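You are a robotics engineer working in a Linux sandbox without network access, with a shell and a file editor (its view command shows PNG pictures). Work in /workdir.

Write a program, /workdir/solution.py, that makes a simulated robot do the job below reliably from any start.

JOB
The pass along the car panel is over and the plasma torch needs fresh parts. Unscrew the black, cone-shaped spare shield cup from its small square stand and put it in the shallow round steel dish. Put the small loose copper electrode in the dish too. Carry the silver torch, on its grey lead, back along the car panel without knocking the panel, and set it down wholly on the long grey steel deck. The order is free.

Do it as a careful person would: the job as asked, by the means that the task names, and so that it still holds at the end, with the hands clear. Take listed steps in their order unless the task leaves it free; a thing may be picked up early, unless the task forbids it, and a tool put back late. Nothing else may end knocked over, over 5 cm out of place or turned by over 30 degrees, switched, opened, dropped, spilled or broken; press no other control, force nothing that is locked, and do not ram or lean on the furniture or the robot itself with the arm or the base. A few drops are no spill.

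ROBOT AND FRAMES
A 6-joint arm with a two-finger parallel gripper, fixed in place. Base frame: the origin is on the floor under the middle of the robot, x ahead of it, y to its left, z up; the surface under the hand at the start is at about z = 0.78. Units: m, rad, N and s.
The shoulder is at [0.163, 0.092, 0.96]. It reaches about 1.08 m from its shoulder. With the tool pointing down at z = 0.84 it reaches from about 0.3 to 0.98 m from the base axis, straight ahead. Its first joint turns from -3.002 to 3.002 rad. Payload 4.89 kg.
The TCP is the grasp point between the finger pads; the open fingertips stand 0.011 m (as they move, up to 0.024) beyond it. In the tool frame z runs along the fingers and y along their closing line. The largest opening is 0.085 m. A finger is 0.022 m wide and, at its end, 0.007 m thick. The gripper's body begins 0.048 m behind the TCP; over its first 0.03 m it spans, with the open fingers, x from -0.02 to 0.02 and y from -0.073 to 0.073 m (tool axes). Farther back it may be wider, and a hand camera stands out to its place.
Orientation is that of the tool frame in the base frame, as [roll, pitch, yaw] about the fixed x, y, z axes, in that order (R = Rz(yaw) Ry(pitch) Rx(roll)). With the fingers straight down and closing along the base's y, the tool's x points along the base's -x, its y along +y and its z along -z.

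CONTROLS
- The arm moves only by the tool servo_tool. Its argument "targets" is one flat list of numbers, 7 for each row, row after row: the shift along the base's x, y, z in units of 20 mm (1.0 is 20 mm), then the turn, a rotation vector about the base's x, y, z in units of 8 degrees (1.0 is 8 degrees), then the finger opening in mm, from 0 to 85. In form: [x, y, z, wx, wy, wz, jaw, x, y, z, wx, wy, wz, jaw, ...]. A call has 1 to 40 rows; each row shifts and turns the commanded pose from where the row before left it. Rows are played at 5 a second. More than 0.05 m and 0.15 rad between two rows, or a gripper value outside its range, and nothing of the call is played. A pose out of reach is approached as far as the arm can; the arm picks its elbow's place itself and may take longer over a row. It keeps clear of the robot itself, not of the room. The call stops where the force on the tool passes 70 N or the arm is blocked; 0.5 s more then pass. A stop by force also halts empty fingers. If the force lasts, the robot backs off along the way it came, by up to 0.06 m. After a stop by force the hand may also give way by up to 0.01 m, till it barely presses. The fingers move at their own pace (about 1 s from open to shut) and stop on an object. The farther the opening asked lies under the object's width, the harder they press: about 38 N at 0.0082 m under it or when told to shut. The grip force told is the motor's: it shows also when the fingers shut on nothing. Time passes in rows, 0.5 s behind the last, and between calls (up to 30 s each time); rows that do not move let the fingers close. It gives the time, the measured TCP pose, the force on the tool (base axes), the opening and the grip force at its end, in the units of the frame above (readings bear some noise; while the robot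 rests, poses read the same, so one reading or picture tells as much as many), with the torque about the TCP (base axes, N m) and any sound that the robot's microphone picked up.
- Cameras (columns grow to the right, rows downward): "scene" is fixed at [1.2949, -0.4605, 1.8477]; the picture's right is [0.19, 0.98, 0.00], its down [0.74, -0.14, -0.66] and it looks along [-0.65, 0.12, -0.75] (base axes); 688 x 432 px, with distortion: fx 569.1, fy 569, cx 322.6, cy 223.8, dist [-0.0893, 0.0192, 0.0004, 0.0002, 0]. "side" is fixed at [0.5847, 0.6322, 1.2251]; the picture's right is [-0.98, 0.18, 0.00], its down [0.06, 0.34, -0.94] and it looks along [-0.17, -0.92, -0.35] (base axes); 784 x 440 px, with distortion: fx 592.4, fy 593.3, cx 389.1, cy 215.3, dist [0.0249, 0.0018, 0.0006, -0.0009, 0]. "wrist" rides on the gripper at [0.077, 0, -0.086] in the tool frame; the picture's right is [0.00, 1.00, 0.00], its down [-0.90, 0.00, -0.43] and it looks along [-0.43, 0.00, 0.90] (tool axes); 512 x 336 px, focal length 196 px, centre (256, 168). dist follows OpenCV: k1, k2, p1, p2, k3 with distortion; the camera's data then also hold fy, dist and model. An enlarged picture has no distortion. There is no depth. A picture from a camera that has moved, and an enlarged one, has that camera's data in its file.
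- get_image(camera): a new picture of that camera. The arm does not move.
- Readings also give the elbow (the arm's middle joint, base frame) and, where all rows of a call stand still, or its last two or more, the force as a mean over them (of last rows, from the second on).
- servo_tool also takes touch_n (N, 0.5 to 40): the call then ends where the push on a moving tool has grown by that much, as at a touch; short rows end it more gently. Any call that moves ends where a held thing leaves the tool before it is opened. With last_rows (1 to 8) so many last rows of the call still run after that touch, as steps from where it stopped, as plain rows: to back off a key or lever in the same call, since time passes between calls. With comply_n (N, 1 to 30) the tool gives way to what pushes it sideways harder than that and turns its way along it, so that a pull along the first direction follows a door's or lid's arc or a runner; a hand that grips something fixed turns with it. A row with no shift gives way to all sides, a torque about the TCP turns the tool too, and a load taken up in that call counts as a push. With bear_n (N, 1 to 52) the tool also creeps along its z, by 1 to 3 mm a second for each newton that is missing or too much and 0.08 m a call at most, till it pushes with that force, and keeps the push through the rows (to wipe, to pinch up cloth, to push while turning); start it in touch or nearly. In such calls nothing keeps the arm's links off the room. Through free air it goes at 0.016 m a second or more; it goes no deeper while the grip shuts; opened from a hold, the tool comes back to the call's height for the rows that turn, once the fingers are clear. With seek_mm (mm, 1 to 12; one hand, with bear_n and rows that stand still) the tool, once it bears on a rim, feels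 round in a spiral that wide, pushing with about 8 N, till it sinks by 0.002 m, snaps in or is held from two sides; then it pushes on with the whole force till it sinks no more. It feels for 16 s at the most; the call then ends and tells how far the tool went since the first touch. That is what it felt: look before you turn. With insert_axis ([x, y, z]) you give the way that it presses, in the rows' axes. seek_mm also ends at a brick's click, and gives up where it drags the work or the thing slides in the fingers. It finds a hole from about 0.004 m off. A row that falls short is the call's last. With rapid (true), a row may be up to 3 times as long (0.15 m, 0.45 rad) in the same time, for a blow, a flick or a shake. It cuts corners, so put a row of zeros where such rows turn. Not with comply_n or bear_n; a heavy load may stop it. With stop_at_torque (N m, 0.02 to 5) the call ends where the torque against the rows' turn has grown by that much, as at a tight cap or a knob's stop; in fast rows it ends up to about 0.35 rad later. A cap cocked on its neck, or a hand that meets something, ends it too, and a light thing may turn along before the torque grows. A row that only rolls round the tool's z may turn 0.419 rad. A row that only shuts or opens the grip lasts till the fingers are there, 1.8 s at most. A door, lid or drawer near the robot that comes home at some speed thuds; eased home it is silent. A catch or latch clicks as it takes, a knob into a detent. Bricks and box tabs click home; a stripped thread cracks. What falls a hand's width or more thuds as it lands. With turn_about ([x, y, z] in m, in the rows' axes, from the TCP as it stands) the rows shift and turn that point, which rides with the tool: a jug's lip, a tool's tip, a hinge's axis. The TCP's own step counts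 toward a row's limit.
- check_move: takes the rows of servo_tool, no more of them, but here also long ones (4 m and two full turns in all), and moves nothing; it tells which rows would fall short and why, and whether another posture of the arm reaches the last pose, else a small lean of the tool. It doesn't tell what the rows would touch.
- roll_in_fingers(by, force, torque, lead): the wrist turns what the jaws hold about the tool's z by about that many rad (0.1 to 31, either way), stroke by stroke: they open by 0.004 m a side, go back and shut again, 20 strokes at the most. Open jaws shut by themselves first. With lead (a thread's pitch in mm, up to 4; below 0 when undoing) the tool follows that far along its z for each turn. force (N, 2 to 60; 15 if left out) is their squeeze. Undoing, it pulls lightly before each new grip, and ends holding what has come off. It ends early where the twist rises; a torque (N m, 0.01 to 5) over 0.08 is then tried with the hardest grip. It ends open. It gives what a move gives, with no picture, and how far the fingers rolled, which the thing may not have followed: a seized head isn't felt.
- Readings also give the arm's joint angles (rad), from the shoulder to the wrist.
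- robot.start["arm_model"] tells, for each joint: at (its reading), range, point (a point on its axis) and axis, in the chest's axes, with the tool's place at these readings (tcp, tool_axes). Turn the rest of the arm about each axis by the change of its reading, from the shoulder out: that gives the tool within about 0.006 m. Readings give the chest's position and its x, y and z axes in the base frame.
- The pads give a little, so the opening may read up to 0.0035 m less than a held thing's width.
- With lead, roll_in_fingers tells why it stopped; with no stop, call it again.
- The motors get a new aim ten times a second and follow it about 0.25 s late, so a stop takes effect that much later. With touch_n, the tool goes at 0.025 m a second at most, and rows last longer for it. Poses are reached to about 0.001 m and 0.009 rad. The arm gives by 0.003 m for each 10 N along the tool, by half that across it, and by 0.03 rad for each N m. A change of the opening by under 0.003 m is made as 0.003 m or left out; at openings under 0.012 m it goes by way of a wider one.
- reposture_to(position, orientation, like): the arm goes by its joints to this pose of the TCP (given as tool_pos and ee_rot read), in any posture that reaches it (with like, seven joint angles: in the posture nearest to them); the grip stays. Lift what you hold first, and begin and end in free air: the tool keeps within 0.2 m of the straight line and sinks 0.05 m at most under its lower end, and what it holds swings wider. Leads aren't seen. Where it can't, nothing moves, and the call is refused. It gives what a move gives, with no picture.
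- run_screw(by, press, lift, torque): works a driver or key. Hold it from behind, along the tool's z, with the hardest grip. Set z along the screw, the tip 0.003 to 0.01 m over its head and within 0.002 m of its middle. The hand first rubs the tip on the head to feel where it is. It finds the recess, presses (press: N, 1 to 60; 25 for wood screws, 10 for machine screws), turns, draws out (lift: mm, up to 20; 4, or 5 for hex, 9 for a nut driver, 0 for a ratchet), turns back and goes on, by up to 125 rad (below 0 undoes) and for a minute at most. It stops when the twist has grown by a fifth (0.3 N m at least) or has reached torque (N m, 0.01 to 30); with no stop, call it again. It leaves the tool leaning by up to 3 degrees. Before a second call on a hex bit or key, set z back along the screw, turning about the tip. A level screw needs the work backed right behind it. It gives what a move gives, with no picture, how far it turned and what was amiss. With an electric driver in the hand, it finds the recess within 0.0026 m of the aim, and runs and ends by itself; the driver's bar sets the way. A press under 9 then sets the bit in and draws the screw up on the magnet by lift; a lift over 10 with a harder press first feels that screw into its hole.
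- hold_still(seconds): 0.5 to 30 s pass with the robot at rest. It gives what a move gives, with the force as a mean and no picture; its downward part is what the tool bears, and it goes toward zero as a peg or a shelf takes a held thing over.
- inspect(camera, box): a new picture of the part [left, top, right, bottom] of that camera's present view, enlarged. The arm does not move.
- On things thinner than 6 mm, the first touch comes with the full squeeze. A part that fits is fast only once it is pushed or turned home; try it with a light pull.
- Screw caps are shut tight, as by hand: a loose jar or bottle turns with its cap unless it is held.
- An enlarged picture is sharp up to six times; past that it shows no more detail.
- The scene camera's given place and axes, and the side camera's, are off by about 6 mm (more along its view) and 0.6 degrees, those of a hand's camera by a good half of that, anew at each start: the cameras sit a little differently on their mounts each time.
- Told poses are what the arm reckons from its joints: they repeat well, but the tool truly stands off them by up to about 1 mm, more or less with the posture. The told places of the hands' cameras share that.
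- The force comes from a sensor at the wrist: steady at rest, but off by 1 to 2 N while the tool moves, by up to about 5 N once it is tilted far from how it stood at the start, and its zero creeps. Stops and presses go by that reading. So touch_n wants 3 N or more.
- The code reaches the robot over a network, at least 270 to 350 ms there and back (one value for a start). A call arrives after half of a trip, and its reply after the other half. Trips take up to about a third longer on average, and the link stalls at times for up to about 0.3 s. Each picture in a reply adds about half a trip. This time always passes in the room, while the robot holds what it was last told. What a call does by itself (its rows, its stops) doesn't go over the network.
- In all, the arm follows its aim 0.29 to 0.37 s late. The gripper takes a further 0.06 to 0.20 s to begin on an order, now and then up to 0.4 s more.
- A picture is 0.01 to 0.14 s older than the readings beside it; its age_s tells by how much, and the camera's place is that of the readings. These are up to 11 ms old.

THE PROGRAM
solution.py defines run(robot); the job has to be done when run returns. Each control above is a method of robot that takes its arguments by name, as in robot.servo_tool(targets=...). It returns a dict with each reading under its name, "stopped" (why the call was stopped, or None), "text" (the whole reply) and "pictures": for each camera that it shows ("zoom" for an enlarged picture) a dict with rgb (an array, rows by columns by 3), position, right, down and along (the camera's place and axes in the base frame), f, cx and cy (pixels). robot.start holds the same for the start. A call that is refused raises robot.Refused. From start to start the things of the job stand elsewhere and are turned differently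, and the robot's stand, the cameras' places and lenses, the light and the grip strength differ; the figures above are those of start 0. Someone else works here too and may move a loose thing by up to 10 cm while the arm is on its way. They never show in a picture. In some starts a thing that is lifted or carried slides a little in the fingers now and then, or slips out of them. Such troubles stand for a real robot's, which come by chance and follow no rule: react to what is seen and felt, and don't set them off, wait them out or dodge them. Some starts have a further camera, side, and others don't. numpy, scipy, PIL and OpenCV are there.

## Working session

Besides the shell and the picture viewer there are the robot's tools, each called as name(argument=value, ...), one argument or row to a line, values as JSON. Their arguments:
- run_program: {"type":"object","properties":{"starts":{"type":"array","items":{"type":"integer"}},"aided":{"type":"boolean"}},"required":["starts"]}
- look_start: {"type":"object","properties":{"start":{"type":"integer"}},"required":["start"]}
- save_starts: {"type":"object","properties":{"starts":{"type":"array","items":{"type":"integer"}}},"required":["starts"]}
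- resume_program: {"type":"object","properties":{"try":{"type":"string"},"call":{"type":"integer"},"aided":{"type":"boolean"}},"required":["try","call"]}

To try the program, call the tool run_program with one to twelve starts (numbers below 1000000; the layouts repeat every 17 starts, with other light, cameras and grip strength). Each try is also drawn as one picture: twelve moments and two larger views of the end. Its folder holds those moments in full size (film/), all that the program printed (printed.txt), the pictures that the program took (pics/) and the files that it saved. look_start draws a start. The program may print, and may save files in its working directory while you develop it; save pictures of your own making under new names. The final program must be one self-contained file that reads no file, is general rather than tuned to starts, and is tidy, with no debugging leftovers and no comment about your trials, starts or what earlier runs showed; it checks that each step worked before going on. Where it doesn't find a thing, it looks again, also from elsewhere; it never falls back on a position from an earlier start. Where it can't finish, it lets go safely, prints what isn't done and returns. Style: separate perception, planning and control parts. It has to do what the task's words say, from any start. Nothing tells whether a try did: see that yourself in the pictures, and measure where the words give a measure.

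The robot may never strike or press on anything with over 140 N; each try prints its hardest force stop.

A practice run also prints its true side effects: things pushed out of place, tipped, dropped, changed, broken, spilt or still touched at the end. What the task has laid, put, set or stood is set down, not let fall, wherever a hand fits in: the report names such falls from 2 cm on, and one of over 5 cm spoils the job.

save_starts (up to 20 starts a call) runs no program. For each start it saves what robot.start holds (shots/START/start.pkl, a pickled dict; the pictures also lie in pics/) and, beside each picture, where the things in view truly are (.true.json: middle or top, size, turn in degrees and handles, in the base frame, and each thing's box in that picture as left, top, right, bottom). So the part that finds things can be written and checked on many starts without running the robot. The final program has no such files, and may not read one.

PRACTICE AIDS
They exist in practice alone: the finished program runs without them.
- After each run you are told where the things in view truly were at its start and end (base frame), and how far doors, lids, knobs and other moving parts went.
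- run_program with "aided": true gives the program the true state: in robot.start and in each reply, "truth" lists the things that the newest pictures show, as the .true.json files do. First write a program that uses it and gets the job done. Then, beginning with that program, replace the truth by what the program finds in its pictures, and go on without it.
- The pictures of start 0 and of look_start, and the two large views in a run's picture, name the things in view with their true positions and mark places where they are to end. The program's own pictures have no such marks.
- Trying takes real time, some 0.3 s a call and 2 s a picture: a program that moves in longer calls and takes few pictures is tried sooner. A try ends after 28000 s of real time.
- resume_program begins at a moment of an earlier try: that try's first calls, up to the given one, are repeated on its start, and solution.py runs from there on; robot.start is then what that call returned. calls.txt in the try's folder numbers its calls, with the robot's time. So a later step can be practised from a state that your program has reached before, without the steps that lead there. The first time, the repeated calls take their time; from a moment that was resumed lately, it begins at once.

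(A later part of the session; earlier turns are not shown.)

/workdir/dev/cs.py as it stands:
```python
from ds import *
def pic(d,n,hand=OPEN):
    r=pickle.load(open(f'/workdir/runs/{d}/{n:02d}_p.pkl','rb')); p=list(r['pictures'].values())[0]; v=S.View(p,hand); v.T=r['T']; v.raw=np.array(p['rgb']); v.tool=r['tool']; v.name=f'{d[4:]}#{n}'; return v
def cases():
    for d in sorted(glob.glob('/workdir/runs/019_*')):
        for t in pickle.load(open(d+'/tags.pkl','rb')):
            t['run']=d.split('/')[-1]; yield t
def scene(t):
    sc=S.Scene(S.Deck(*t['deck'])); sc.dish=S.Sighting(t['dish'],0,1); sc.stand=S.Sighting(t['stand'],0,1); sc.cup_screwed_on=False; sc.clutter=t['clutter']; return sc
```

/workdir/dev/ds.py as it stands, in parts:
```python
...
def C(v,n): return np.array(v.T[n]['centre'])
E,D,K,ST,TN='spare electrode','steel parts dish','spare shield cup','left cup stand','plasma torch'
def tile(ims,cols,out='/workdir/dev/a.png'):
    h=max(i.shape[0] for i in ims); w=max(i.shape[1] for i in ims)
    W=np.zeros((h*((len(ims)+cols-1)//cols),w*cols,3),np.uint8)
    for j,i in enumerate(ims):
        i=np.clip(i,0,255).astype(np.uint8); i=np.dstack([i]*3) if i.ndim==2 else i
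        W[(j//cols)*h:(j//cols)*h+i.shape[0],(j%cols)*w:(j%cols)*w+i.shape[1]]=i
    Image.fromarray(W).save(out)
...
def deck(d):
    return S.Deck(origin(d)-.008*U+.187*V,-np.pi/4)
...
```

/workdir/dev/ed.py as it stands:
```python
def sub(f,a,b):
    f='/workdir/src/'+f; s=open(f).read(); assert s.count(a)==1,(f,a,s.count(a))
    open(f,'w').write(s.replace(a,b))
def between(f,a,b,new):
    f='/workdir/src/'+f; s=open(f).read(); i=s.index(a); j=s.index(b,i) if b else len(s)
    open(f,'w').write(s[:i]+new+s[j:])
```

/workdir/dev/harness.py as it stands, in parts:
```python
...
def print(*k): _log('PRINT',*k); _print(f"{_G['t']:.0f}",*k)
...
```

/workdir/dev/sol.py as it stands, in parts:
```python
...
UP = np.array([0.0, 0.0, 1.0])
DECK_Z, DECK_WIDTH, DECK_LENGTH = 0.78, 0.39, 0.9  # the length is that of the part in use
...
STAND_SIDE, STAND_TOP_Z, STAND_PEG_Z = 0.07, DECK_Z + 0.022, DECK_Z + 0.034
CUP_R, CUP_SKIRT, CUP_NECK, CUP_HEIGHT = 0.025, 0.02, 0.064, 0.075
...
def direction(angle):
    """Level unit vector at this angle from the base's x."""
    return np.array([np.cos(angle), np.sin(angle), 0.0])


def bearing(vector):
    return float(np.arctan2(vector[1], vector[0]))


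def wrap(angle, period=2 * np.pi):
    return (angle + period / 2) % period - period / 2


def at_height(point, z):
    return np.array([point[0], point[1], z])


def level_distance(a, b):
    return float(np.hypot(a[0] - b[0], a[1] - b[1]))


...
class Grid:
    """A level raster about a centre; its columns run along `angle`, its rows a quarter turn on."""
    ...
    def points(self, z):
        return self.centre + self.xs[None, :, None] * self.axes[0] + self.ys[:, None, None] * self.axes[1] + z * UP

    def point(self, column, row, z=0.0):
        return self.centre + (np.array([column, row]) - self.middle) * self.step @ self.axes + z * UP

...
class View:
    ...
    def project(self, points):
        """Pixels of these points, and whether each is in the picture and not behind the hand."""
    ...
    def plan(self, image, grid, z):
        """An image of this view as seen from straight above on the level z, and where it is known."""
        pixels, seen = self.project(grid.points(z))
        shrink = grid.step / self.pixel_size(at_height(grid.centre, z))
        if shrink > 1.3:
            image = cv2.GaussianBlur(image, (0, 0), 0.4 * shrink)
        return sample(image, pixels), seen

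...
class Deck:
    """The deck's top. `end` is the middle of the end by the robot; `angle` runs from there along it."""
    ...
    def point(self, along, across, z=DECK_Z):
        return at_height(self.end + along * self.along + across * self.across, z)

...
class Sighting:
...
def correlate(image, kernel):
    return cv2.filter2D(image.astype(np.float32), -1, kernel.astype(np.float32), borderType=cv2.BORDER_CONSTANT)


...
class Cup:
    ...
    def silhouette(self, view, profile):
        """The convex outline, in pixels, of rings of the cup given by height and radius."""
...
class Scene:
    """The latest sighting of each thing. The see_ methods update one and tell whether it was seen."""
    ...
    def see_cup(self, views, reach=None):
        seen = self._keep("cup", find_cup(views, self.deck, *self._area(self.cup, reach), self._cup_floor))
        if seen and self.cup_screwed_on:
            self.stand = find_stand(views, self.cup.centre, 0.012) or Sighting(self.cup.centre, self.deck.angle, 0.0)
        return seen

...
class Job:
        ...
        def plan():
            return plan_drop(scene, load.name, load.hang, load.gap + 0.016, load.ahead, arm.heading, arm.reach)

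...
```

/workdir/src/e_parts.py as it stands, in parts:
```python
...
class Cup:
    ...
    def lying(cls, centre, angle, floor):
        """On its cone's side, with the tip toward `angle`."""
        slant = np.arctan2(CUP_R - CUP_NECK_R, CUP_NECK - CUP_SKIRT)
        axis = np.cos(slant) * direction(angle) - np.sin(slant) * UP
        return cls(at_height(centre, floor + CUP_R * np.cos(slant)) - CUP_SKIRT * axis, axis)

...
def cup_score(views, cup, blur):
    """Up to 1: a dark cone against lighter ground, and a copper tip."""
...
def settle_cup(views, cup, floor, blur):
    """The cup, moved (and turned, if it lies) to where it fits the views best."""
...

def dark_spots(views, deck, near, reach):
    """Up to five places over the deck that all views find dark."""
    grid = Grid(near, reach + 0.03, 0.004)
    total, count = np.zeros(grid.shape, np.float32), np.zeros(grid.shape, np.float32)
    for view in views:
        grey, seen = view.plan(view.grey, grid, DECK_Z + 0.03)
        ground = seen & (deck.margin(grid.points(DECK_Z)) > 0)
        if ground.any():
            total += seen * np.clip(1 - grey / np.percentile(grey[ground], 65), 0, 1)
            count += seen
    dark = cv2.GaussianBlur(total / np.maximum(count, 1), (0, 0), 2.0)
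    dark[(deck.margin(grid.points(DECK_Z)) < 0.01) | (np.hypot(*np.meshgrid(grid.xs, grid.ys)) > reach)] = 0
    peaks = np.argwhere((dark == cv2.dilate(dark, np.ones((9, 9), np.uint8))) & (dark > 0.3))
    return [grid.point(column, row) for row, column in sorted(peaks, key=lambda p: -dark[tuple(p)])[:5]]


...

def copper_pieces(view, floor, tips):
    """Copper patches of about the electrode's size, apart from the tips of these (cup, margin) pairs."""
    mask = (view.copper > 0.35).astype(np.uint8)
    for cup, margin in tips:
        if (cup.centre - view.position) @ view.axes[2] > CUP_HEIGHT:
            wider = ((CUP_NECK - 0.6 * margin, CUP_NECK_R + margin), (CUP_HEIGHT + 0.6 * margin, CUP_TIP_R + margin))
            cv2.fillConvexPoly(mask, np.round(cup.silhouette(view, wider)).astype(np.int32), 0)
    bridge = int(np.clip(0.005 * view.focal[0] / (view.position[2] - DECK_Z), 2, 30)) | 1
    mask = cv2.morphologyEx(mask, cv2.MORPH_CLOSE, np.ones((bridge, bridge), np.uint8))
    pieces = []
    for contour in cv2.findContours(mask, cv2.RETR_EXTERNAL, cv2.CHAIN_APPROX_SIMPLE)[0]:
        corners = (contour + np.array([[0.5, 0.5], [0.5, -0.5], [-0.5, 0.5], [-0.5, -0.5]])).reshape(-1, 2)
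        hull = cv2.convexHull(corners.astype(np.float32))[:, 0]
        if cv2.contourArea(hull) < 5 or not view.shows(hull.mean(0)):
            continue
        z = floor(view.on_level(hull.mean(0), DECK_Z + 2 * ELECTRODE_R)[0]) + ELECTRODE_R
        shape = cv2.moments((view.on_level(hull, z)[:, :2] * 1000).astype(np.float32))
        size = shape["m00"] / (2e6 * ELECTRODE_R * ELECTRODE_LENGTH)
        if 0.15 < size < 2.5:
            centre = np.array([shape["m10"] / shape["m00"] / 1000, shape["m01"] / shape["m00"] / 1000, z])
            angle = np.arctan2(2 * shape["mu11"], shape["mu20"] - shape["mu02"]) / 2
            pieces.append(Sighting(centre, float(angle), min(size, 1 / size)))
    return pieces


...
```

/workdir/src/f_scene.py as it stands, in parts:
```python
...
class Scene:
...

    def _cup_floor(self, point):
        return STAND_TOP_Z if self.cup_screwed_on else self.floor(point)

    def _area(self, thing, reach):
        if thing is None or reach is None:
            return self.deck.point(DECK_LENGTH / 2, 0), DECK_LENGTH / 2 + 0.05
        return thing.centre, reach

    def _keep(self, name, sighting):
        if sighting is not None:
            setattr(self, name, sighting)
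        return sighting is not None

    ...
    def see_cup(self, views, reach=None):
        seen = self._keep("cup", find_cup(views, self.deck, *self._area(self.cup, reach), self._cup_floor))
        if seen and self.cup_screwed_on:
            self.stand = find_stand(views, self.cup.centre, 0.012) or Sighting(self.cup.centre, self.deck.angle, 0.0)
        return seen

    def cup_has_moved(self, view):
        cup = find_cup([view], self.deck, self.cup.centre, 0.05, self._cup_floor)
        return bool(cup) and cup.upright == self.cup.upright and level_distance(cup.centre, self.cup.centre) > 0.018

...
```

View /workdir/dev/a.png

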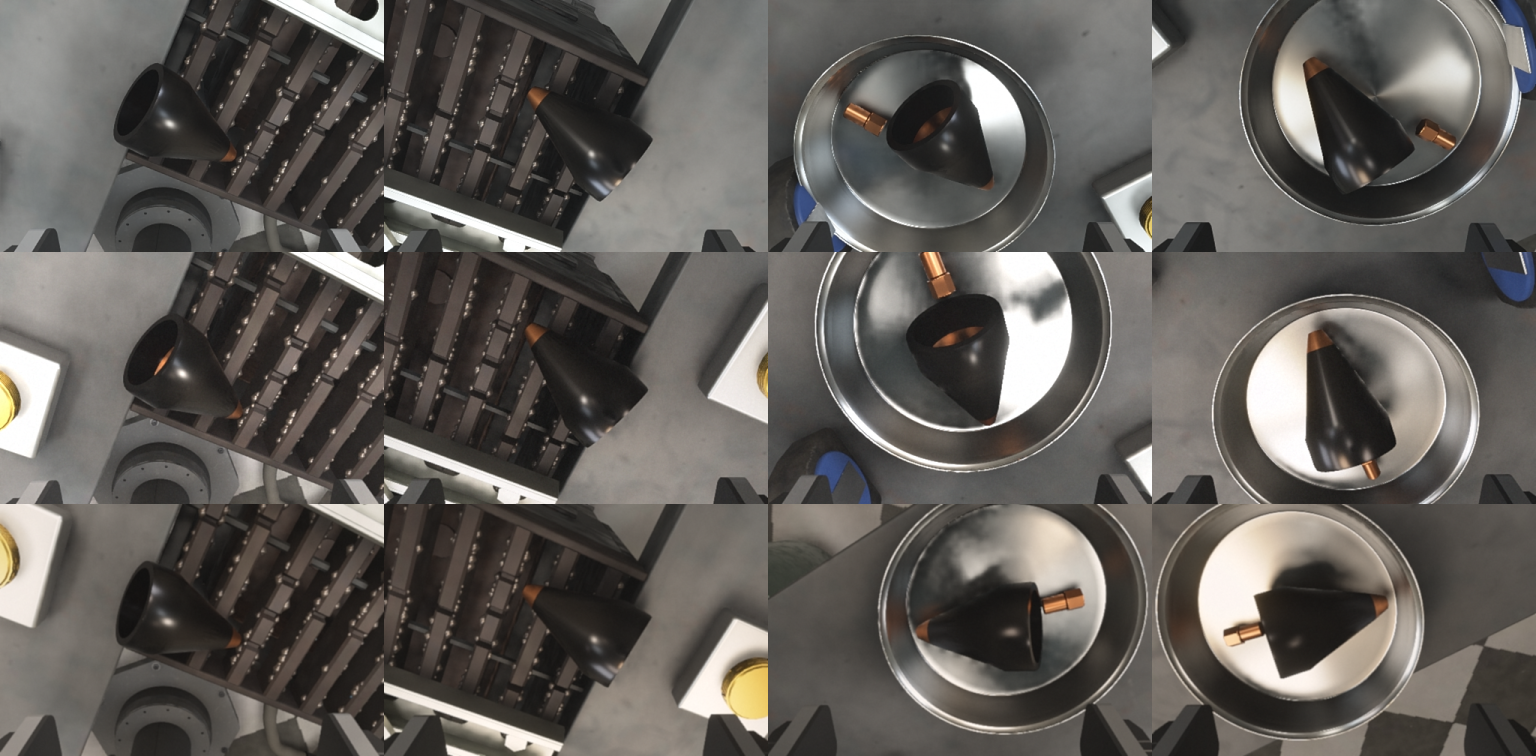

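```bash
cd /workdir/dev; cat > t_ly.py <<'E'
from cs import *
import sys
def geo(c): return c.mouth+0.0375*c.axis
def fmt(c,t,ang=None):
    if c is None: return '   --    '
    e=S.level_distance(geo(c),t)*1e3
    return f"{'U' if c.upright else 'L'}{c.score:.2f}/{e:<3.0f}"+('!' if e>16 else ' ')
t0=time.time()
for t in cases():
    sc=scene(t); vs=[pic(t['run'],t['first']+k) for k in range(6)]; c=t['centre']; out=[]
    def f(views,reach):
        sc.cup=S.Cup(S.at_height(c+[0.004,-0.004,0],0.78),S.UP) if reach else None
        return sc.cup if sc.see_cup(views,reach) else None
    r=[f(vs[:2],None),f(vs[2:4],None),f(vs[2:3],None),f(vs[4:5],0.06),f(vs[5:6],0.06)]
    da=np.degrees(S.wrap(S.bearing(r[3].axis)-S.bearing(r[4].axis))) if r[3] and r[4] else 0
    print(t['run'][9:].ljust(3),t['kind'].ljust(10),*[fmt(x,c) for x in r],f'{da:.0f}')
for d,sets,closes in (('018_start34',([19],[20,21],list(range(22,30))),(84,85,87,88)),('018_start43',([19],[20,21],list(range(22,30))),())):
    v=pic(d,21); o=C(pic(d,1),TN)*[1,1,0]+[0.1057,0.6007,0]; c=C(v,K)
    sc=S.Scene(S.Deck(o-.005*U+.19*V,-np.pi/4)); sc.dish=S.Sighting(C(v,D),0,1); sc.stand=S.Sighting(C(v,ST),0,1); sc.cup_screwed_on=False
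    print(d,*[fmt(f([pic(d,n) for n in s],None),c) for s in sets],'|',*[fmt(f([pic(d,n)],0.06),c) for n in closes])
print(time.time()-t0)
E
python3 t_ly.py
```

```text
0   upright    U0.64/2    U0.76/1    U0.73/1    U0.50/2    U0.49/1    0
0   plain         --     U0.38/20 ! U0.44/20 ! L0.40/3    L0.52/2    1
0   plain      U0.33/12      --        --     U0.33/19 ! L0.50/3    176
0   dish side  L0.54/1       --     L0.58/0       --        --     0
1   upright    U0.63/3    U0.67/2    U0.73/1    U0.61/1    U0.59/1    0
1   plain      U0.34/17 ! L0.47/0    U0.43/17 ! L0.40/1       --     0
10  upright    U0.73/4    U0.55/3    U0.73/4    U0.66/2    U0.65/4    0
10  plain         --        --     U0.45/21 ! L0.49/3       --     0
10  plain      U0.40/13   L0.46/2       --        --     L0.55/4    0
10  dish side  U0.38/13   L0.42/1    U0.33/16      --        --     0
10  stand side U0.31/23 !    --        --     L0.52/3    L0.58/3    -1
10  edge       U0.32/18 !    --        --     U0.35/16 !    --     0
10  slats         --        --        --        --        --     0
10  in dish    L0.42/33 ! L0.44/1       --     U0.30/19 !    --     0
13  upright    U0.71/3    U0.73/1    U0.74/2    U0.66/2    U0.59/1    0
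13  plain      U0.40/18 ! U0.31/14      --        --        --     0
13  plain      L0.40/18 ! U0.37/17 !    --     L0.52/2    L0.56/2    -1
13  dish side  L0.54/3       --     U0.49/19 !    --        --     0
13  stand side    --     L0.58/1    L0.64/2       --     L0.58/1    0
13  edge          --     L0.60/2       --        --        --     0
13  slats         --        --        --        --        --     0
13  in dish    U0.37/16 ! U0.37/17 ! L0.39/21 !    --        --     0
2   upright    U0.62/6    U0.48/4    U0.70/7    U0.62/6    U0.52/5    0
2   plain         --     U0.35/18 ! U0.47/21 !    --        --     0
2   plain      L0.42/20 !    --        --     L0.46/5       --     0
2   dish side  U0.46/22 !    --        --        --     U0.34/23 ! 0
2   stand side    --        --        --        --        --     0
2   edge          --        --        --     L0.48/5       --     0
2   slats         --        --        --        --        --     0
2   in dish    U0.45/17 ! U0.33/17 ! L0.46/49 !    --     U0.36/17 ! 0
4   upright    U0.73/3    U0.52/2    U0.70/3    U0.72/3    U0.68/4    0
4   plain      U0.39/17 ! U0.32/21 ! L0.59/3    L0.55/3       --     0
4   plain         --     U0.37/18 ! U0.49/17 !    --        --     0
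4   dish side  U0.38/19 !    --     L0.57/3       --        --     0
4   stand side U0.39/14   U0.37/17 ! U0.45/16      --     L0.45/4    0
5   upright    U0.60/9    U0.49/3    U0.78/4    U0.46/5    U0.47/5    0
5   plain         --     U0.32/19 !    --        --        --     0
5   plain         --     U0.39/20 !    --     L0.51/7       --     0
7   upright    U0.70/6    U0.44/5    U0.69/7    U0.71/6    U0.67/4    0
7   plain      U0.39/23 !    --        --     U0.31/17 !    --     0
7   plain         --        --     U0.40/18 !    --     U0.31/23 ! 0
7   dish side  L0.62/5       --        --        --     U0.30/21 ! 0
7   stand side U0.39/21 !    --        --        --        --     0
7   edge          --        --     U0.30/8    L0.54/6       --     0
018_start34    --        --        --     | L0.50/3       --        --        --    
018_start43    --        --        --     |
127.06503796577454
```

```bash
cd /workdir/dev; python3 - <<'E'
from ed import *
between('e_parts.py','def dark_spots(','def copper_pieces(','''def mean_plan(views, images, grid, z):
    plans, seen = zip(*(view.plan(image, grid, z) for view, image in zip(views, images)))
    return (np.sum(np.multiply(plans, seen), 0) / np.maximum(np.sum(seen, 0), 1)).astype(np.float32)


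def darkness(views, deck, grid, z):
    """From 0 to 1 for each cell at the height z: how much darker than the deck the views find it."""
    ground = grid.points(DECK_Z)
    shades = []
    for view in views:
        grey, seen = view.plan(view.grey, grid, DECK_Z)
        on_deck = grey[seen & (deck.margin(ground) > 0)]
        shades.append(np.clip(1 - view.grey / np.percentile(on_deck if on_deck.size > 50 else view.grey, 65), 0, 1))
    return mean_plan(views, shades, grid, z)


def peaks(scores, least):
    """Rows and columns of the four highest local maxima."""
    found = np.argwhere((scores == cv2.dilate(scores, np.ones((9, 9), np.uint8))) & (scores > least))
    return sorted(map(tuple, found), key=lambda cell: -scores[cell])[:4]


def standing_guesses(views, deck, grid, allowed, floor):
    """Standing cups at the darkest spots."""
    scores = allowed * cv2.GaussianBlur(darkness(views, deck, grid, DECK_Z + 0.03), (0, 0), 2.0)
    spots = [grid.point(column, row) for row, column in peaks(scores, 0.3)]
    return [Cup(at_height(spot, floor(spot)), UP) for spot in spots]


def lying_guesses(views, deck, grid, allowed, floor):
    """Lying cups where a dark wedge has lighter ground round it and copper at its point."""
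    dark = darkness(views, deck, grid, DECK_Z + 0.022) ** 2
    copper = cv2.dilate(mean_plan(views, [view.copper for view in views], grid, DECK_Z + 0.009), np.ones((3, 3)))
    patch, angles, scores = Grid((0, 0), 0.064, grid.step).points(0.0), np.radians(np.arange(0, 360, 10)), []
    for angle in angles:
        along, across = patch @ direction(angle) + CUP_SKIRT, np.abs(patch @ direction(angle + np.pi / 2))
        outside = np.max([across - np.interp(along, *zip(*Cup.BODY)), -along, along - CUP_NECK + 0.004], 0)
        body, ground = outside < 0, np.abs(outside - 0.011) < 0.005
        tip = np.hypot(along - CUP_NECK - 0.003, across) < 0.005
        scores.append(correlate(dark, body / body.sum() - 0.7 * ground / ground.sum())
                      + 0.4 * correlate(copper, tip / tip.sum()))
    best = np.argmax(scores, 0)
    spots = [(grid.point(cell[1], cell[0]), angles[best[cell]]) for cell in peaks(allowed * np.max(scores, 0), 0.2)]
    return [Cup.lying(spot, angle, floor(spot)) for spot, angle in spots]


def find_cup(views, deck, near, reach, floor, loose):
    """The cup, standing or, if it is loose, lying on the height that `floor` gives for its place; or None."""
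    grid = Grid(near, reach + 0.06, 0.004)
    within = np.hypot(*np.meshgrid(grid.xs, grid.ys)) <= reach
    margin = deck.margin(grid.points(DECK_Z))
    guesses = standing_guesses(views, deck, grid, within & (margin > 0.01), floor)
    if loose:
        guesses += lying_guesses(views, deck, grid, within & (margin > -0.09), floor)
    cups = [settle_cup(views, settle_cup(views, cup, floor, 0.008 if cup.upright else 0.004), floor, 0.002)
            for cup in guesses]
    return max((cup for cup in cups if cup.score > 0.3), key=lambda cup: cup.score, default=None)


''')
sub('f_scene.py','''        seen = self._keep("cup", find_cup(views, self.deck, *self._area(self.cup, reach), self._cup_floor))
''','''        seen = self._keep("cup", self._find_cup(views, *self._area(self.cup, reach)))
''')
sub('f_scene.py','''        cup = find_cup([view], self.deck, self.cup.centre, 0.05, self._cup_floor)
''','''        cup = self._find_cup([view], self.cup.centre, 0.05)
''')
sub('f_scene.py','''    def _cup_floor(self, point):
        return STAND_TOP_Z if self.cup_screwed_on else self.floor(point)
''','''    def _find_cup(self, views, near, reach):
        floor = (lambda point: STAND_TOP_Z) if self.cup_screwed_on else self.floor
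        return find_cup(views, self.deck, near, reach, floor, loose=not self.cup_screwed_on)
''')
E
python3 t_ly.py
```

```text
0   upright    U0.64/2    U0.76/1    U0.73/1    U0.50/2    U0.49/1    0
0   plain      L0.69/1    L0.58/2    L0.57/1    L0.40/3    L0.55/2    -3
0   plain      L0.76/1    L0.71/2    L0.72/2    L0.42/2    L0.49/0    -0
0   dish side  L0.54/1    L0.53/0    L0.58/0    L0.37/3    L0.48/4    -4
1   upright    U0.63/3    U0.67/2    U0.73/1    U0.61/1    U0.59/1    0
1   plain      L0.67/2    L0.47/0    L0.49/1    L0.40/1    L0.57/3    -4
10  upright    U0.73/4    U0.55/3    U0.73/4    U0.66/2    U0.65/4    0
10  plain      L0.72/5    L0.45/2    L0.59/5    L0.49/3    L0.55/4    1
10  plain      L0.57/5    L0.46/2    L0.58/4    L0.64/3    L0.55/4    0
10  dish side  L0.58/5    L0.42/1    L0.51/4    L0.52/3    L0.47/3    1
10  stand side L0.63/6    L0.46/5    L0.65/5    L0.52/3    L0.58/3    -1
10  edge       L0.67/6    L0.48/3    L0.80/5    L0.45/3    L0.58/4    0
10  slats      L0.34/41 ! L0.34/45 ! L0.41/5    L0.43/4       --     0
10  in dish    L0.73/6    U0.35/15   U0.46/24 ! L0.36/31 ! L0.35/30 ! 21
13  upright    U0.71/3    U0.73/1    U0.74/2    U0.66/2    U0.59/1    0
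13  plain      L0.67/1    L0.66/1    L0.64/3    L0.49/2    L0.54/2    1
13  plain      L0.69/2    L0.59/2    L0.66/2    L0.52/2    L0.33/6    -11
13  dish side  L0.54/3    L0.52/2    L0.53/3    L0.54/2    L0.55/2    1
13  stand side L0.65/2    L0.58/1    L0.64/2    L0.54/2    L0.32/6    -12
13  edge       L0.59/2    L0.60/2    L0.67/3    L0.51/2    L0.59/2    0
13  slats      L0.35/27 ! L0.30/43 ! L0.41/2    L0.38/2       --     0
13  in dish    L0.64/1    U0.37/17 ! L0.68/2    L0.31/22 ! L0.72/1    170
2   upright    U0.62/6    U0.48/4    U0.70/7    U0.62/6    U0.52/5    0
2   plain      L0.63/5    U0.35/18 ! L0.50/5    L0.44/6    L0.53/8    -1
2   plain      L0.63/5    L0.41/4    L0.62/5    L0.46/5    L0.34/15   -23
2   dish side  L0.51/7    L0.34/3    L0.53/6    L0.58/5    L0.49/5    -0
2   stand side L0.55/6    L0.39/3    L0.49/5    L0.41/5    L0.44/7    -2
2   edge       L0.33/389! L0.43/2    L0.69/5    L0.48/5    L0.31/14   -23
2   slats      L0.37/36 !    --     L0.41/5    L0.44/4       --     0
2   in dish    U0.45/17 ! U0.33/17 ! L0.39/23 ! L0.50/7    L0.54/6    -1
4   upright    U0.73/3    U0.52/2    U0.70/3    U0.72/3    U0.68/4    0
4   plain      L0.69/3    L0.52/2    L0.59/3    L0.55/3    L0.61/3    1
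4   plain      L0.59/2    L0.50/1    L0.57/3    L0.56/4    L0.52/3    1
4   dish side  L0.54/4    L0.49/2    L0.57/3       --     L0.54/3    0
4   stand side L0.54/5    L0.48/3    L0.54/3    L0.49/3    L0.45/4    1
5   upright    U0.60/9    U0.49/3    U0.78/4    U0.46/5    U0.47/5    0
5   plain      L0.70/6    L0.48/4    L0.61/3    L0.38/6    L0.54/8    -2
5   plain      L0.62/6    L0.45/2    L0.61/5    L0.51/7    L0.39/4    -5
7   upright    U0.70/6    U0.44/5    U0.69/7    U0.71/6    U0.67/4    0
7   plain      L0.64/7    L0.40/6    L0.62/6    L0.56/6    L0.55/4    1
7   plain      L0.59/6    L0.36/7    L0.62/5    L0.64/5    L0.60/5    0
7   dish side  L0.62/5    L0.32/6    L0.64/6    L0.62/5    L0.61/5    0
7   stand side L0.60/6    L0.42/5    L0.55/5    L0.61/6    L0.61/5    1
7   edge       L0.56/5    L0.33/11   L0.43/10   L0.54/6    L0.58/5    -1
018_start34 L0.64/3    L0.60/6       --     | L0.50/3    L0.39/4    L0.54/4    L0.38/3   
018_start43    --     L0.48/52 !    --     |
171.78824615478516
```

```bash
cd /workdir/dev; cat > t_ly2.py <<'E'
from cs import *
import sys
T={(t['run'][9:],t['kind'],sum(1 for u in cases() if u['run']==t['run'] and u['kind']==t['kind'] and u['first']<t['first'])):t for t in cases()}
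ims=[]
for key,k in ((('10','in dish',0),4),(('10','in dish',0),5),(('13','plain',1),5),(('13','in dish',0),4),(('2','plain',1),5),(('4','dish side',0),4),(('10','slats',0),5),(('13','slats',0),5),(('2','slats',0),5)):
    t=T[key]; sc=scene(t); v=pic(t['run'],t['first']+k); c=t['centre']
    g=S.Grid(c,0.12,0.004); al=np.hypot(*np.meshgrid(g.xs,g.ys))<=0.06
    gs=S.lying_guesses([v],sc.deck,g,al,sc.floor); im=np.ascontiguousarray(np.clip(v.raw*1.5,0,255).astype(np.uint8))
    tr=S.settle_cup([v],S.settle_cup([v],S.Cup.lying(c-0.0165*S.direction(t['ang']),t['ang'],sc.floor(c)),sc.floor,0.004),sc.floor,0.002)
    for cup,col in [(x,(255,255,0) if i==0 else (0,255,255)) for i,x in enumerate(gs)]+[(tr,(0,255,0))]:
        for pr in (S.Cup.BODY,S.Cup.TIP): cv2.polylines(im,[cup.silhouette(v,pr).astype(np.int32)],True,col,1)
    print(key,k,im.shape,len(gs),'%.2f'%tr.score); ims.append(cv2.resize(im,(512,336),interpolation=cv2.INTER_AREA))
tile(ims,3)
E
python3 t_ly2.py
```

```text
('10', 'in dish', 0) 4 (336, 512, 3) 2 0.11
('10', 'in dish', 0) 5 (336, 512, 3) 2 0.21
('13', 'plain', 1) 5 (336, 512, 3) 2 0.56
('13', 'in dish', 0) 4 (336, 512, 3) 4 0.56
('2', 'plain', 1) 5 (336, 512, 3) 2 0.48
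('4', 'dish side', 0) 4 (336, 512, 3) 1 0.55
('10', 'slats', 0) 5 (336, 512, 3) 2 0.42
('13', 'slats', 0) 5 (336, 512, 3) 3 0.41
('2', 'slats', 0) 5 (336, 512, 3) 2 0.37
```

View /workdir/dev/a.png

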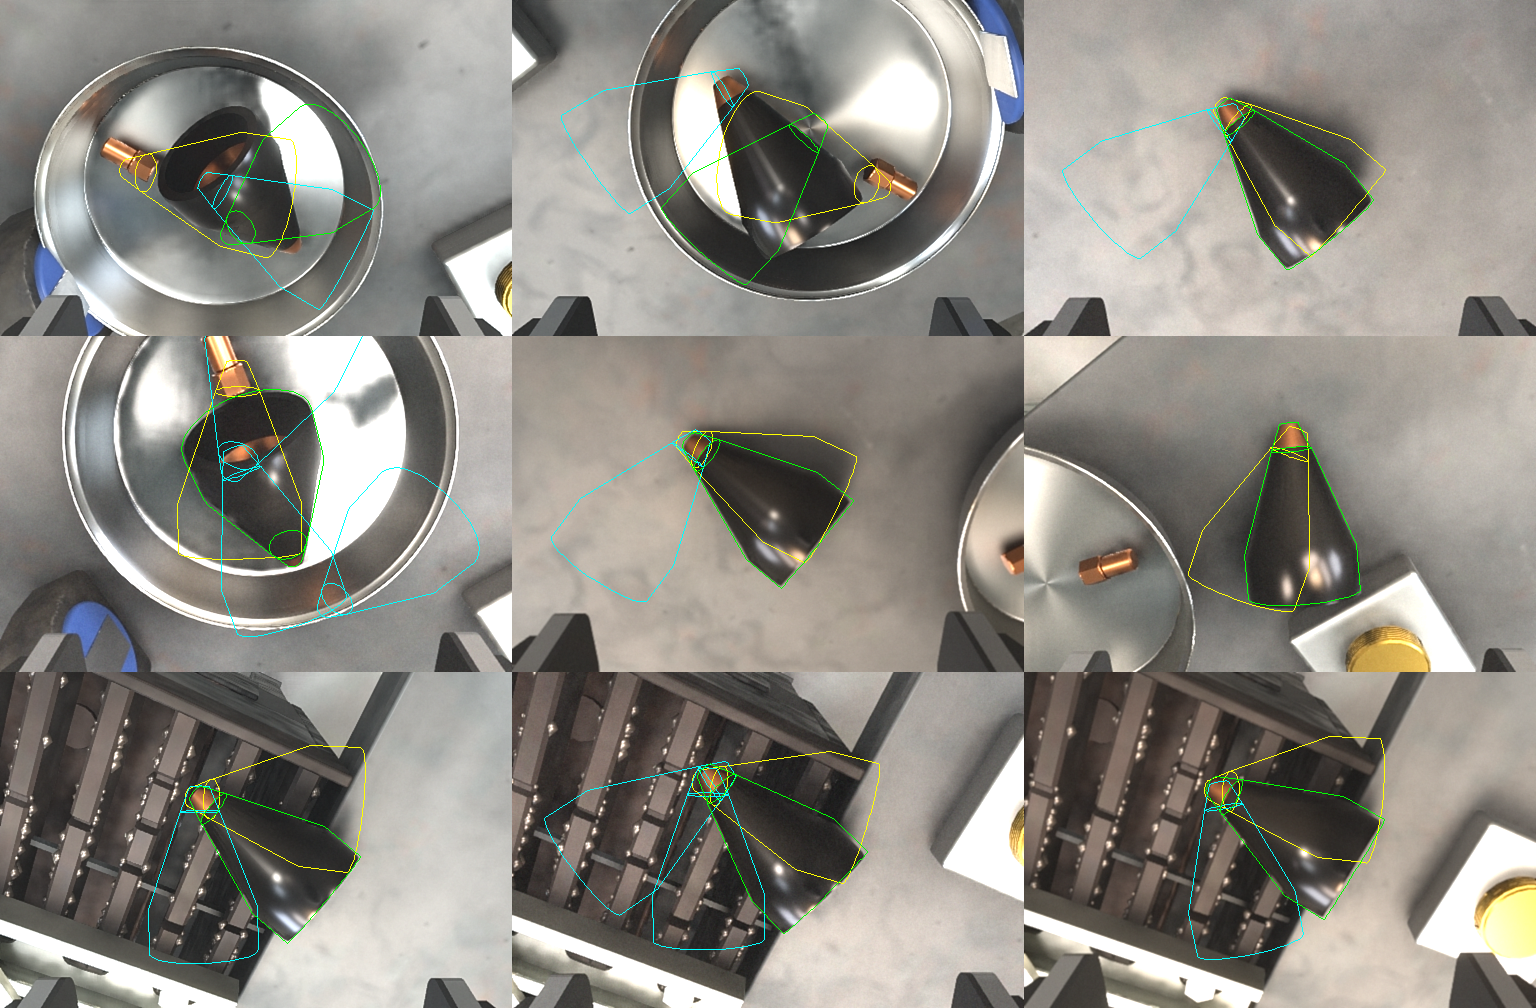

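```bash
cd /workdir/dev; python3 - <<'E'
from ed import *
between('e_parts.py','def mean_plan(','def copper_pieces(','''def darkness(view, deck, grid):
    """From 0 to 1 for each pixel: how much darker it is than the deck."""
    grey, seen = view.plan(view.grey, grid, DECK_Z)
    on_deck = grey[seen & (deck.margin(grid.points(DECK_Z)) > 0)]
    return np.clip(1 - view.grey / np.percentile(on_deck if on_deck.size > 50 else view.grey, 65), 0, 1)


def spots(views, images, grid, z, size, allowed, least):
    """Up to five places at the height z where the views' images, blurred by `size`, are highest."""
    plans, seen = zip(*(view.plan(image, grid, z) for view, image in zip(views, images)))
    mean = np.sum(np.multiply(plans, seen), 0) / np.maximum(np.sum(seen, 0), 1)
    mean = allowed * cv2.GaussianBlur(mean, (0, 0), size / grid.step)
    peaks = np.argwhere((mean == cv2.dilate(mean, np.ones((7, 7), np.uint8))) & (mean > least))
    return [grid.point(column, row) for row, column in sorted(peaks, key=lambda p: -mean[tuple(p)])[:5]]


def swing_cup(views, pivot, along, floor):
    """The lying cup that fits best with the point this far along it from its skirt at `pivot`."""
    cups = [Cup.lying(pivot - along * direction(a), a, floor(pivot)) for a in np.radians(np.arange(0, 360, 12))]
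    return max(cups, key=lambda cup: cup_score(views, cup, 0.006))


def find_cup(views, deck, near, reach, floor, loose):
    """The cup, standing or, if it is loose, lying on the height that `floor` gives for its place; or None."""
    grid = Grid(near, reach + 0.05, 0.004)
    distance, margin = np.hypot(*np.meshgrid(grid.xs, grid.ys)), deck.margin(grid.points(DECK_Z))
    on_deck, beside = (distance < reach) & (margin > 0.01), (distance < reach + 0.04) & (margin > -0.11)
    dark, copper = [darkness(view, deck, grid) for view in views], [view.copper for view in views]
    guesses = [Cup(at_height(spot, floor(spot)), UP)
               for spot in spots(views, dark, grid, DECK_Z + 0.03, 0.008, on_deck, 0.3)]
    if loose:
        guesses += [swing_cup(views, spot, 0.006, floor)
                    for spot in spots(views, dark, grid, DECK_Z + 0.025, 0.016, on_deck, 0.25)]
        guesses += [swing_cup(views, spot, 0.046, floor)
                    for spot in spots(views, copper, grid, DECK_Z + 0.012, 0.003, beside, 0.05)]
    cups = [settle_cup(views, settle_cup(views, cup, floor, 0.008 if cup.upright else 0.006), floor, 0.002)
            for cup in guesses]
    return max((cup for cup in cups if cup.score > 0.3), key=lambda cup: cup.score, default=None)


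''')
E
python3 t_ly.py
```

```text
0   upright    U0.64/2    U0.76/1    U0.73/1    U0.50/2    U0.49/1    0
0   plain      L0.69/1    L0.58/2    L0.57/1    L0.40/3    L0.50/3    -1
0   plain      L0.76/1    L0.71/2    L0.72/2    L0.42/3    L0.49/0    -0
0   dish side  L0.53/1    L0.53/0    L0.58/0    L0.36/5    L0.48/4    -1
1   upright    U0.63/3    U0.67/2    U0.73/1    U0.61/1    U0.59/1    0
1   plain      L0.67/2    L0.47/0    L0.49/1    L0.40/1    L0.57/3    -1
10  upright    U0.73/4    U0.55/3    U0.73/4    U0.66/2    U0.65/4    0
10  plain      L0.72/5    L0.45/2    L0.59/5    L0.49/3    L0.55/4    1
10  plain      L0.57/5    L0.46/2    L0.58/4    L0.64/3    L0.55/4    0
10  dish side  L0.58/5    L0.42/1    L0.51/4    L0.52/3    L0.47/3    1
10  stand side L0.63/6    L0.46/5    L0.65/5    L0.52/3    L0.58/3    -1
10  edge       L0.67/6    L0.48/3    L0.80/5    L0.45/3    L0.58/4    1
10  slats      L0.33/41 ! L0.34/44 ! L0.41/5    L0.43/4    L0.42/4    -1
10  in dish    L0.73/6    L0.44/1    L0.57/5    L0.54/4    L0.54/4    -0
13  upright    U0.71/3    U0.73/1    U0.74/2    U0.66/2    U0.59/1    0
13  plain      L0.67/1    L0.66/1    L0.64/3    L0.49/2    L0.54/2    0
13  plain      L0.69/2    L0.59/2    L0.66/2    L0.52/2    L0.56/2    -1
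13  dish side  L0.54/3    L0.52/2    L0.53/3    L0.54/2    L0.55/2    1
13  stand side L0.65/2    L0.58/1    L0.64/2    L0.54/2    L0.58/1    -1
13  edge       L0.59/2    L0.60/2    L0.67/3    L0.51/2    L0.59/3    1
13  slats      L0.35/27 ! L0.35/3    L0.41/2    L0.38/2    L0.41/1    4
13  in dish    L0.63/1    L0.60/2    L0.68/2    L0.32/64 ! L0.72/1    -70
2   upright    U0.62/6    U0.48/4    U0.70/7    U0.62/6    U0.52/5    0
2   plain      L0.63/5    U0.35/18 ! L0.50/5    L0.44/6    L0.53/8    -2
2   plain      L0.63/5    L0.41/4    L0.62/5    L0.46/5    L0.48/5    -1
2   dish side  L0.51/7    L0.34/3    L0.53/6    L0.58/5    L0.49/5    -0
2   stand side L0.55/6    L0.39/3    L0.49/5    L0.41/5    L0.44/7    -2
2   edge          --     L0.43/2    L0.68/5    L0.48/5    L0.53/5    -2
2   slats      L0.39/37 !    --     L0.41/5    L0.44/4    L0.37/6    -2
2   in dish    L0.59/6    L0.38/4    L0.46/50 ! L0.50/7    L0.54/6    -1
4   upright    U0.73/3    U0.52/2    U0.70/3    U0.72/3    U0.68/4    0
4   plain      L0.69/3    L0.52/2    L0.59/3    L0.55/3    L0.61/3    1
4   plain      L0.59/2    L0.50/1    L0.57/3    L0.56/4    L0.52/3    1
4   dish side  L0.54/4    L0.49/2    L0.57/3    L0.55/3    L0.54/3    -0
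4   stand side L0.54/5    L0.48/2    L0.54/3    L0.49/3    L0.45/4    1
5   upright    U0.60/9    U0.49/3    U0.78/4    U0.46/5    U0.47/5    0
5   plain      L0.70/6    L0.48/4    L0.61/3    L0.38/7    L0.54/8    -2
5   plain      L0.62/6    L0.45/2    L0.61/5    L0.51/7    L0.43/6    -1
7   upright    U0.70/6    U0.44/5    U0.69/7    U0.71/6    U0.67/4    0
7   plain      L0.64/7    L0.40/6    L0.62/6    L0.56/6    L0.55/4    0
7   plain      L0.59/6    L0.36/7    L0.62/5    L0.64/5    L0.60/5    0
7   dish side  L0.62/5    L0.32/4    L0.64/6    L0.62/5    L0.61/5    0
7   stand side L0.60/6    L0.42/5    L0.55/5    L0.61/6    L0.61/5    1
7   edge       L0.56/5    L0.33/11   L0.79/7    L0.54/6    L0.58/4    -1
018_start34 L0.64/3    L0.60/6       --     | L0.50/3    L0.39/4    L0.54/4    L0.38/3   
018_start43 L0.31/259! L0.36/21 !    --     |
170.97380185127258
```

```bash
cd /workdir/dev; cat > t_ly3.py <<'E'
from cs import *
from multiprocessing import Pool
def geo(c): return c.mouth+0.0375*c.axis
orig=S.settle_cup
def allc(sc,v):
    got=[]
    def rec(views,cup,floor,blur):
        r=orig(views,cup,floor,blur)
        if blur==0.002: got.append(r)
        return r
    S.settle_cup=rec; sc.cup=None; sc.see_cup([v]); return got
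def job(a):
    sc,d,n,c,kind=a; v=pic(d,n); got=allc(sc,v)
    tr=max([k.score for k in got if S.level_distance(geo(k),c)<0.014],default=0)
    near=max([k.score for k in got if 0.014<=S.level_distance(geo(k),c)<0.07],default=0)
    fa=max([k for k in got if S.level_distance(geo(k),c)>=0.07],key=lambda k:k.score,default=None)
    o=sc.deck.end-.19*V
    return d,n,kind,bool(v.project(c)[1]),tr,near,fa and (round(fa.score,2),'U' if fa.upright else 'L',np.round([(fa.centre-o)@U,(fa.centre-o)@V],2).tolist())
J=[(scene(t),t['run'],t['first']+k,t['centre'],t['kind']) for t in cases() for k in range(4)]
for d in ('018_start34','018_start43'):
    v=pic(d,21); o=C(pic(d,1),TN)*[1,1,0]+[0.1057,0.6007,0]; c=C(v,K)
    sc=S.Scene(S.Deck(o-.005*U+.19*V,-np.pi/4)); sc.dish=S.Sighting(C(v,D),0,1); sc.stand=S.Sighting(C(v,ST),0,1); sc.cup_screwed_on=False
    J+=[(sc,d,n,c,'real') for n in range(19,30)]
R=Pool(2).map(job,J)
print('true visible',np.percentile([r[4] for r in R if r[3]],[0,2,5,10,25,50]).round(2),'false',np.percentile([r[6][0] for r in R if r[6]],[50,75,90,95,98,100]).round(2))
for r in R:
    if (r[3] and (r[4]<0.42 or r[5]>r[4])) or (r[6] and r[6][0]>0.3): print(r[0][4:],*r[1:4],'%.2f %.2f'%r[4:6],r[6])
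E
time python3 t_ly3.py
```

```text
true visible [0.   0.   0.   0.41 0.56 0.63] false [0.25 0.29 0.33 0.35 0.37 0.43]
start0 22 upright True 0.78 0.29 (np.float64(0.32), 'L', [0.12, 0.17])
start0 25 upright True 0.80 0.26 (np.float64(0.38), 'L', [0.56, -0.14])
start0 30 plain True 0.64 0.00 (np.float64(0.33), 'L', [0.12, 0.17])
start0 36 plain True 0.75 0.00 (np.float64(0.32), 'L', [0.12, 0.17])
start0 42 dish side True 0.57 0.18 (np.float64(0.32), 'L', [0.12, 0.17])
start0 45 dish side True 0.49 0.42 (np.float64(0.31), 'L', [0.25, -0.01])
start1 34 upright True 0.72 0.75 (np.float64(0.23), 'L', [0.05, 0.29])
start10 20 upright True 0.76 0.31 (np.float64(0.32), 'L', [0.16, 0.3])
start10 21 upright True 0.75 0.74 (np.float64(0.37), 'L', [0.16, 0.26])
start10 28 plain True 0.63 0.00 (np.float64(0.35), 'L', [0.16, 0.3])
start10 29 plain True 0.81 0.00 (np.float64(0.36), 'L', [0.16, 0.26])
start10 31 plain True 0.64 0.00 (np.float64(0.34), 'L', [0.16, 0.25])
start10 35 plain True 0.36 0.41 (np.float64(0.38), 'L', [0.16, 0.26])
start10 41 dish side True 0.49 0.39 (np.float64(0.37), 'L', [0.15, 0.26])
start10 42 dish side True 0.51 0.33 (np.float64(0.31), 'L', [0.12, 0.34])
start10 47 stand side True 0.61 0.41 (np.float64(0.36), 'L', [0.15, 0.27])
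start10 52 edge True 0.78 0.37 (np.float64(0.32), 'L', [0.15, 0.3])
start10 53 edge False 0.00 0.26 (np.float64(0.35), 'L', [0.15, 0.26])
start10 58 slats False 0.00 0.42 (np.float64(0.32), 'L', [0.15, 0.3])
start10 59 slats False 0.00 0.30 (np.float64(0.37), 'L', [0.15, 0.26])
start10 60 slats True 0.41 0.14 (np.float64(0.19), 'L', [0.01, 0.06])
start10 61 slats True 0.32 0.39 (np.float64(0.14), 'L', [0.03, 0.14])
start10 69 in dish True 0.74 0.42 (np.float64(0.43), 'L', [0.15, 0.31])
start13 21 upright True 0.75 0.80 (np.float64(0.3), 'L', [0.2, 0.29])
start13 37 plain True 0.00 0.49 (np.float64(0.35), 'L', [0.56, -0.14])
start13 40 dish side True 0.00 0.37 (np.float64(0.28), 'L', [0.15, -0.03])
start13 42 dish side True 0.53 0.49 (np.float64(0.33), 'L', [0.25, 0.24])
start13 48 stand side True 0.64 0.27 (np.float64(0.33), 'L', [0.26, 0.27])
start13 60 slats True 0.41 0.13 (np.float64(0.2), 'L', [0.26, 0.28])
start13 61 slats True 0.00 0.47 (np.float64(0.17), 'L', [0.01, 0.16])
start2 21 upright True 0.68 0.69 (np.float64(0.24), 'L', [0.21, 0.26])
start2 23 upright True 0.78 0.23 (np.float64(0.35), 'L', [0.55, -0.13])
start2 41 dish side True 0.00 0.53 (np.float64(0.24), 'L', [0.21, 0.26])
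start2 46 stand side True 0.00 0.35 (np.float64(0.23), 'L', [0.32, 0.26])
start2 58 slats True 0.00 0.31 (np.float64(0.24), 'L', [0.32, 0.26])
start2 60 slats True 0.41 0.22 (np.float64(0.29), 'L', [0.32, 0.26])
start2 61 slats True 0.34 0.35 (np.float64(0.31), 'L', [0.13, -0.01])
start2 67 in dish True 0.00 0.58 (np.float64(0.15), 'L', [0.01, 0.24])
start2 69 in dish True 0.00 0.46 (np.float64(0.24), 'L', [0.29, 0.38])
start4 21 upright True 0.77 0.80 (np.float64(0.3), 'L', [0.04, 0.32])
start4 23 upright True 0.79 0.29 (np.float64(0.31), 'L', [0.58, -0.14])
start4 37 plain True 0.68 0.00 (np.float64(0.35), 'L', [0.56, -0.14])
start4 41 dish side True 0.00 0.54 (np.float64(0.28), 'U', [0.04, 0.33])
start4 47 stand side True 0.56 0.00 (np.float64(0.33), 'L', [0.04, 0.33])
start5 31 plain True 0.67 0.00 (np.float64(0.32), 'L', [0.56, -0.12])
start5 35 plain True 0.31 0.43 (np.float64(0.23), 'U', [0.12, 0.16])
start5 37 plain True 0.58 0.36 (np.float64(0.32), 'U', [0.4, -0.02])
start7 24 upright True 0.76 0.79 (np.float64(0.28), 'L', [0.28, 0.32])
start7 26 upright True 0.70 0.00 (np.float64(0.34), 'U', [0.4, -0.02])
start7 34 plain True 0.70 0.00 (np.float64(0.31), 'L', [0.49, -0.01])
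start7 38 plain True 0.58 0.39 (np.float64(0.34), 'L', [0.26, 0.36])
start7 39 plain True 0.62 0.40 (np.float64(0.33), 'L', [0.26, 0.31])
start7 44 dish side True 0.00 0.52 (np.float64(0.33), 'L', [0.26, 0.36])
start7 51 stand side True 0.55 0.00 (np.float64(0.33), 'L', [0.25, 0.3])
start7 58 edge True 0.63 0.23 (np.float64(0.31), 'U', [0.4, -0.02])
start34 20 real False 0.00 0.36 (np.float64(0.31), 'L', [0.12, 0.17])
start43 19 real False 0.00 0.29 (np.float64(0.31), 'L', [0.13, -0.03])
start43 25 real True 0.00 0.29 (np.float64(0.28), 'L', [0.27, 0.15])
start43 26 real False 0.00 0.00 (np.float64(0.41), 'L', [0.55, -0.14])
start43 27 real True 0.00 0.40 (np.float64(0.21), 'L', [0.54, -0.05])
start43 28 real True 0.00 0.51 (np.float64(0.23), 'L', [-0.0, 0.29])
real	1m12.731s
user	2m21.227s
sys	0m1.845s
```

```bash
cd /workdir/dev; cat > t_ly4.py <<'E'
from cs import *
from multiprocessing import Pool
def geo(c): return c.mouth+0.0375*c.axis
orig=S.settle_cup
def allc(sc,v,c=None):
    got=[]
    def rec(views,cup,floor,blur):
        r=orig(views,cup,floor,blur)
        if blur==0.002: got.append(r)
        return r
    S.settle_cup=rec; sc.cup=None if c is None else S.Cup(S.at_height(c,0.78),S.UP); sc.see_cup([v],None if c is None else 0.06); return got
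def job(a):
    sc,d,n,c,kind,close=a; v=pic(d,n); got=allc(sc,v,c if close else None); out=[]
    dark=S.darkness(v,sc.deck,S.Grid(*sc._area(None,None),0.004))
    for k in got:
        if k.score<0.28: continue
        poly=k.silhouette(v,S.Cup.BODY); m=poly.mean(0); pts=m+np.array([.2,.4,.6,.8])[:,None,None]*(poly-m)
        mask=np.zeros(v.grey.shape,np.uint8); cv2.fillConvexPoly(mask,np.round(m+0.85*(poly-m)).astype(np.int32),1)
        x=dark[mask>0]
        if x.size<5: continue
        e=S.level_distance(geo(k),c)
        best=k.score==max(j.score for j in got if S.level_distance(geo(j),c)<0.07) if e<0.07 else False
        out.append((d[4:],n,kind,'T' if best and e<0.025 else 'N' if e<0.07 else 'F',k.score,*np.percentile(x,[25,50,75]),np.median(v.grey[mask>0])))
    return out
J=[(scene(t),t['run'],t['first']+k,t['centre'],t['kind'],k>3) for t in cases() for k in range(6)]
for d in ('018_start34','018_start43'):
    v=pic(d,21); o=C(pic(d,1),TN)*[1,1,0]+[0.1057,0.6007,0]; c=C(v,K)
    sc=S.Scene(S.Deck(o-.005*U+.19*V,-np.pi/4)); sc.dish=S.Sighting(C(v,D),0,1); sc.stand=S.Sighting(C(v,ST),0,1); sc.cup_screwed_on=False
    J+=[(sc,d,n,c,'real',False) for n in range(19,30)]
R=sum(Pool(2).map(job,J),[]); pickle.dump(R,open('/tmp/R.pkl','wb'))
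import matplotlib; matplotlib.use('Agg'); import matplotlib.pyplot as P
f,ax=P.subplots(1,3,figsize=(15,5))
for i in range(3):
    for l,col in (('N','c'),('T','g'),('F','r')): ax[i].plot([r[4] for r in R if r[3]==l],[r[5+i] for r in R if r[3]==l],'.',color=col)
    ax[i].grid()
P.tight_layout(); P.savefig('a.png',dpi=80)
E
python3 t_ly4.py 2>&1 | tail -3
```

```text
    import matplotlib; matplotlib.use('Agg'); import matplotlib.pyplot as P
    ^^^^^^^^^^^^^^^^^
ModuleNotFoundError: No module named 'matplotlib'
```

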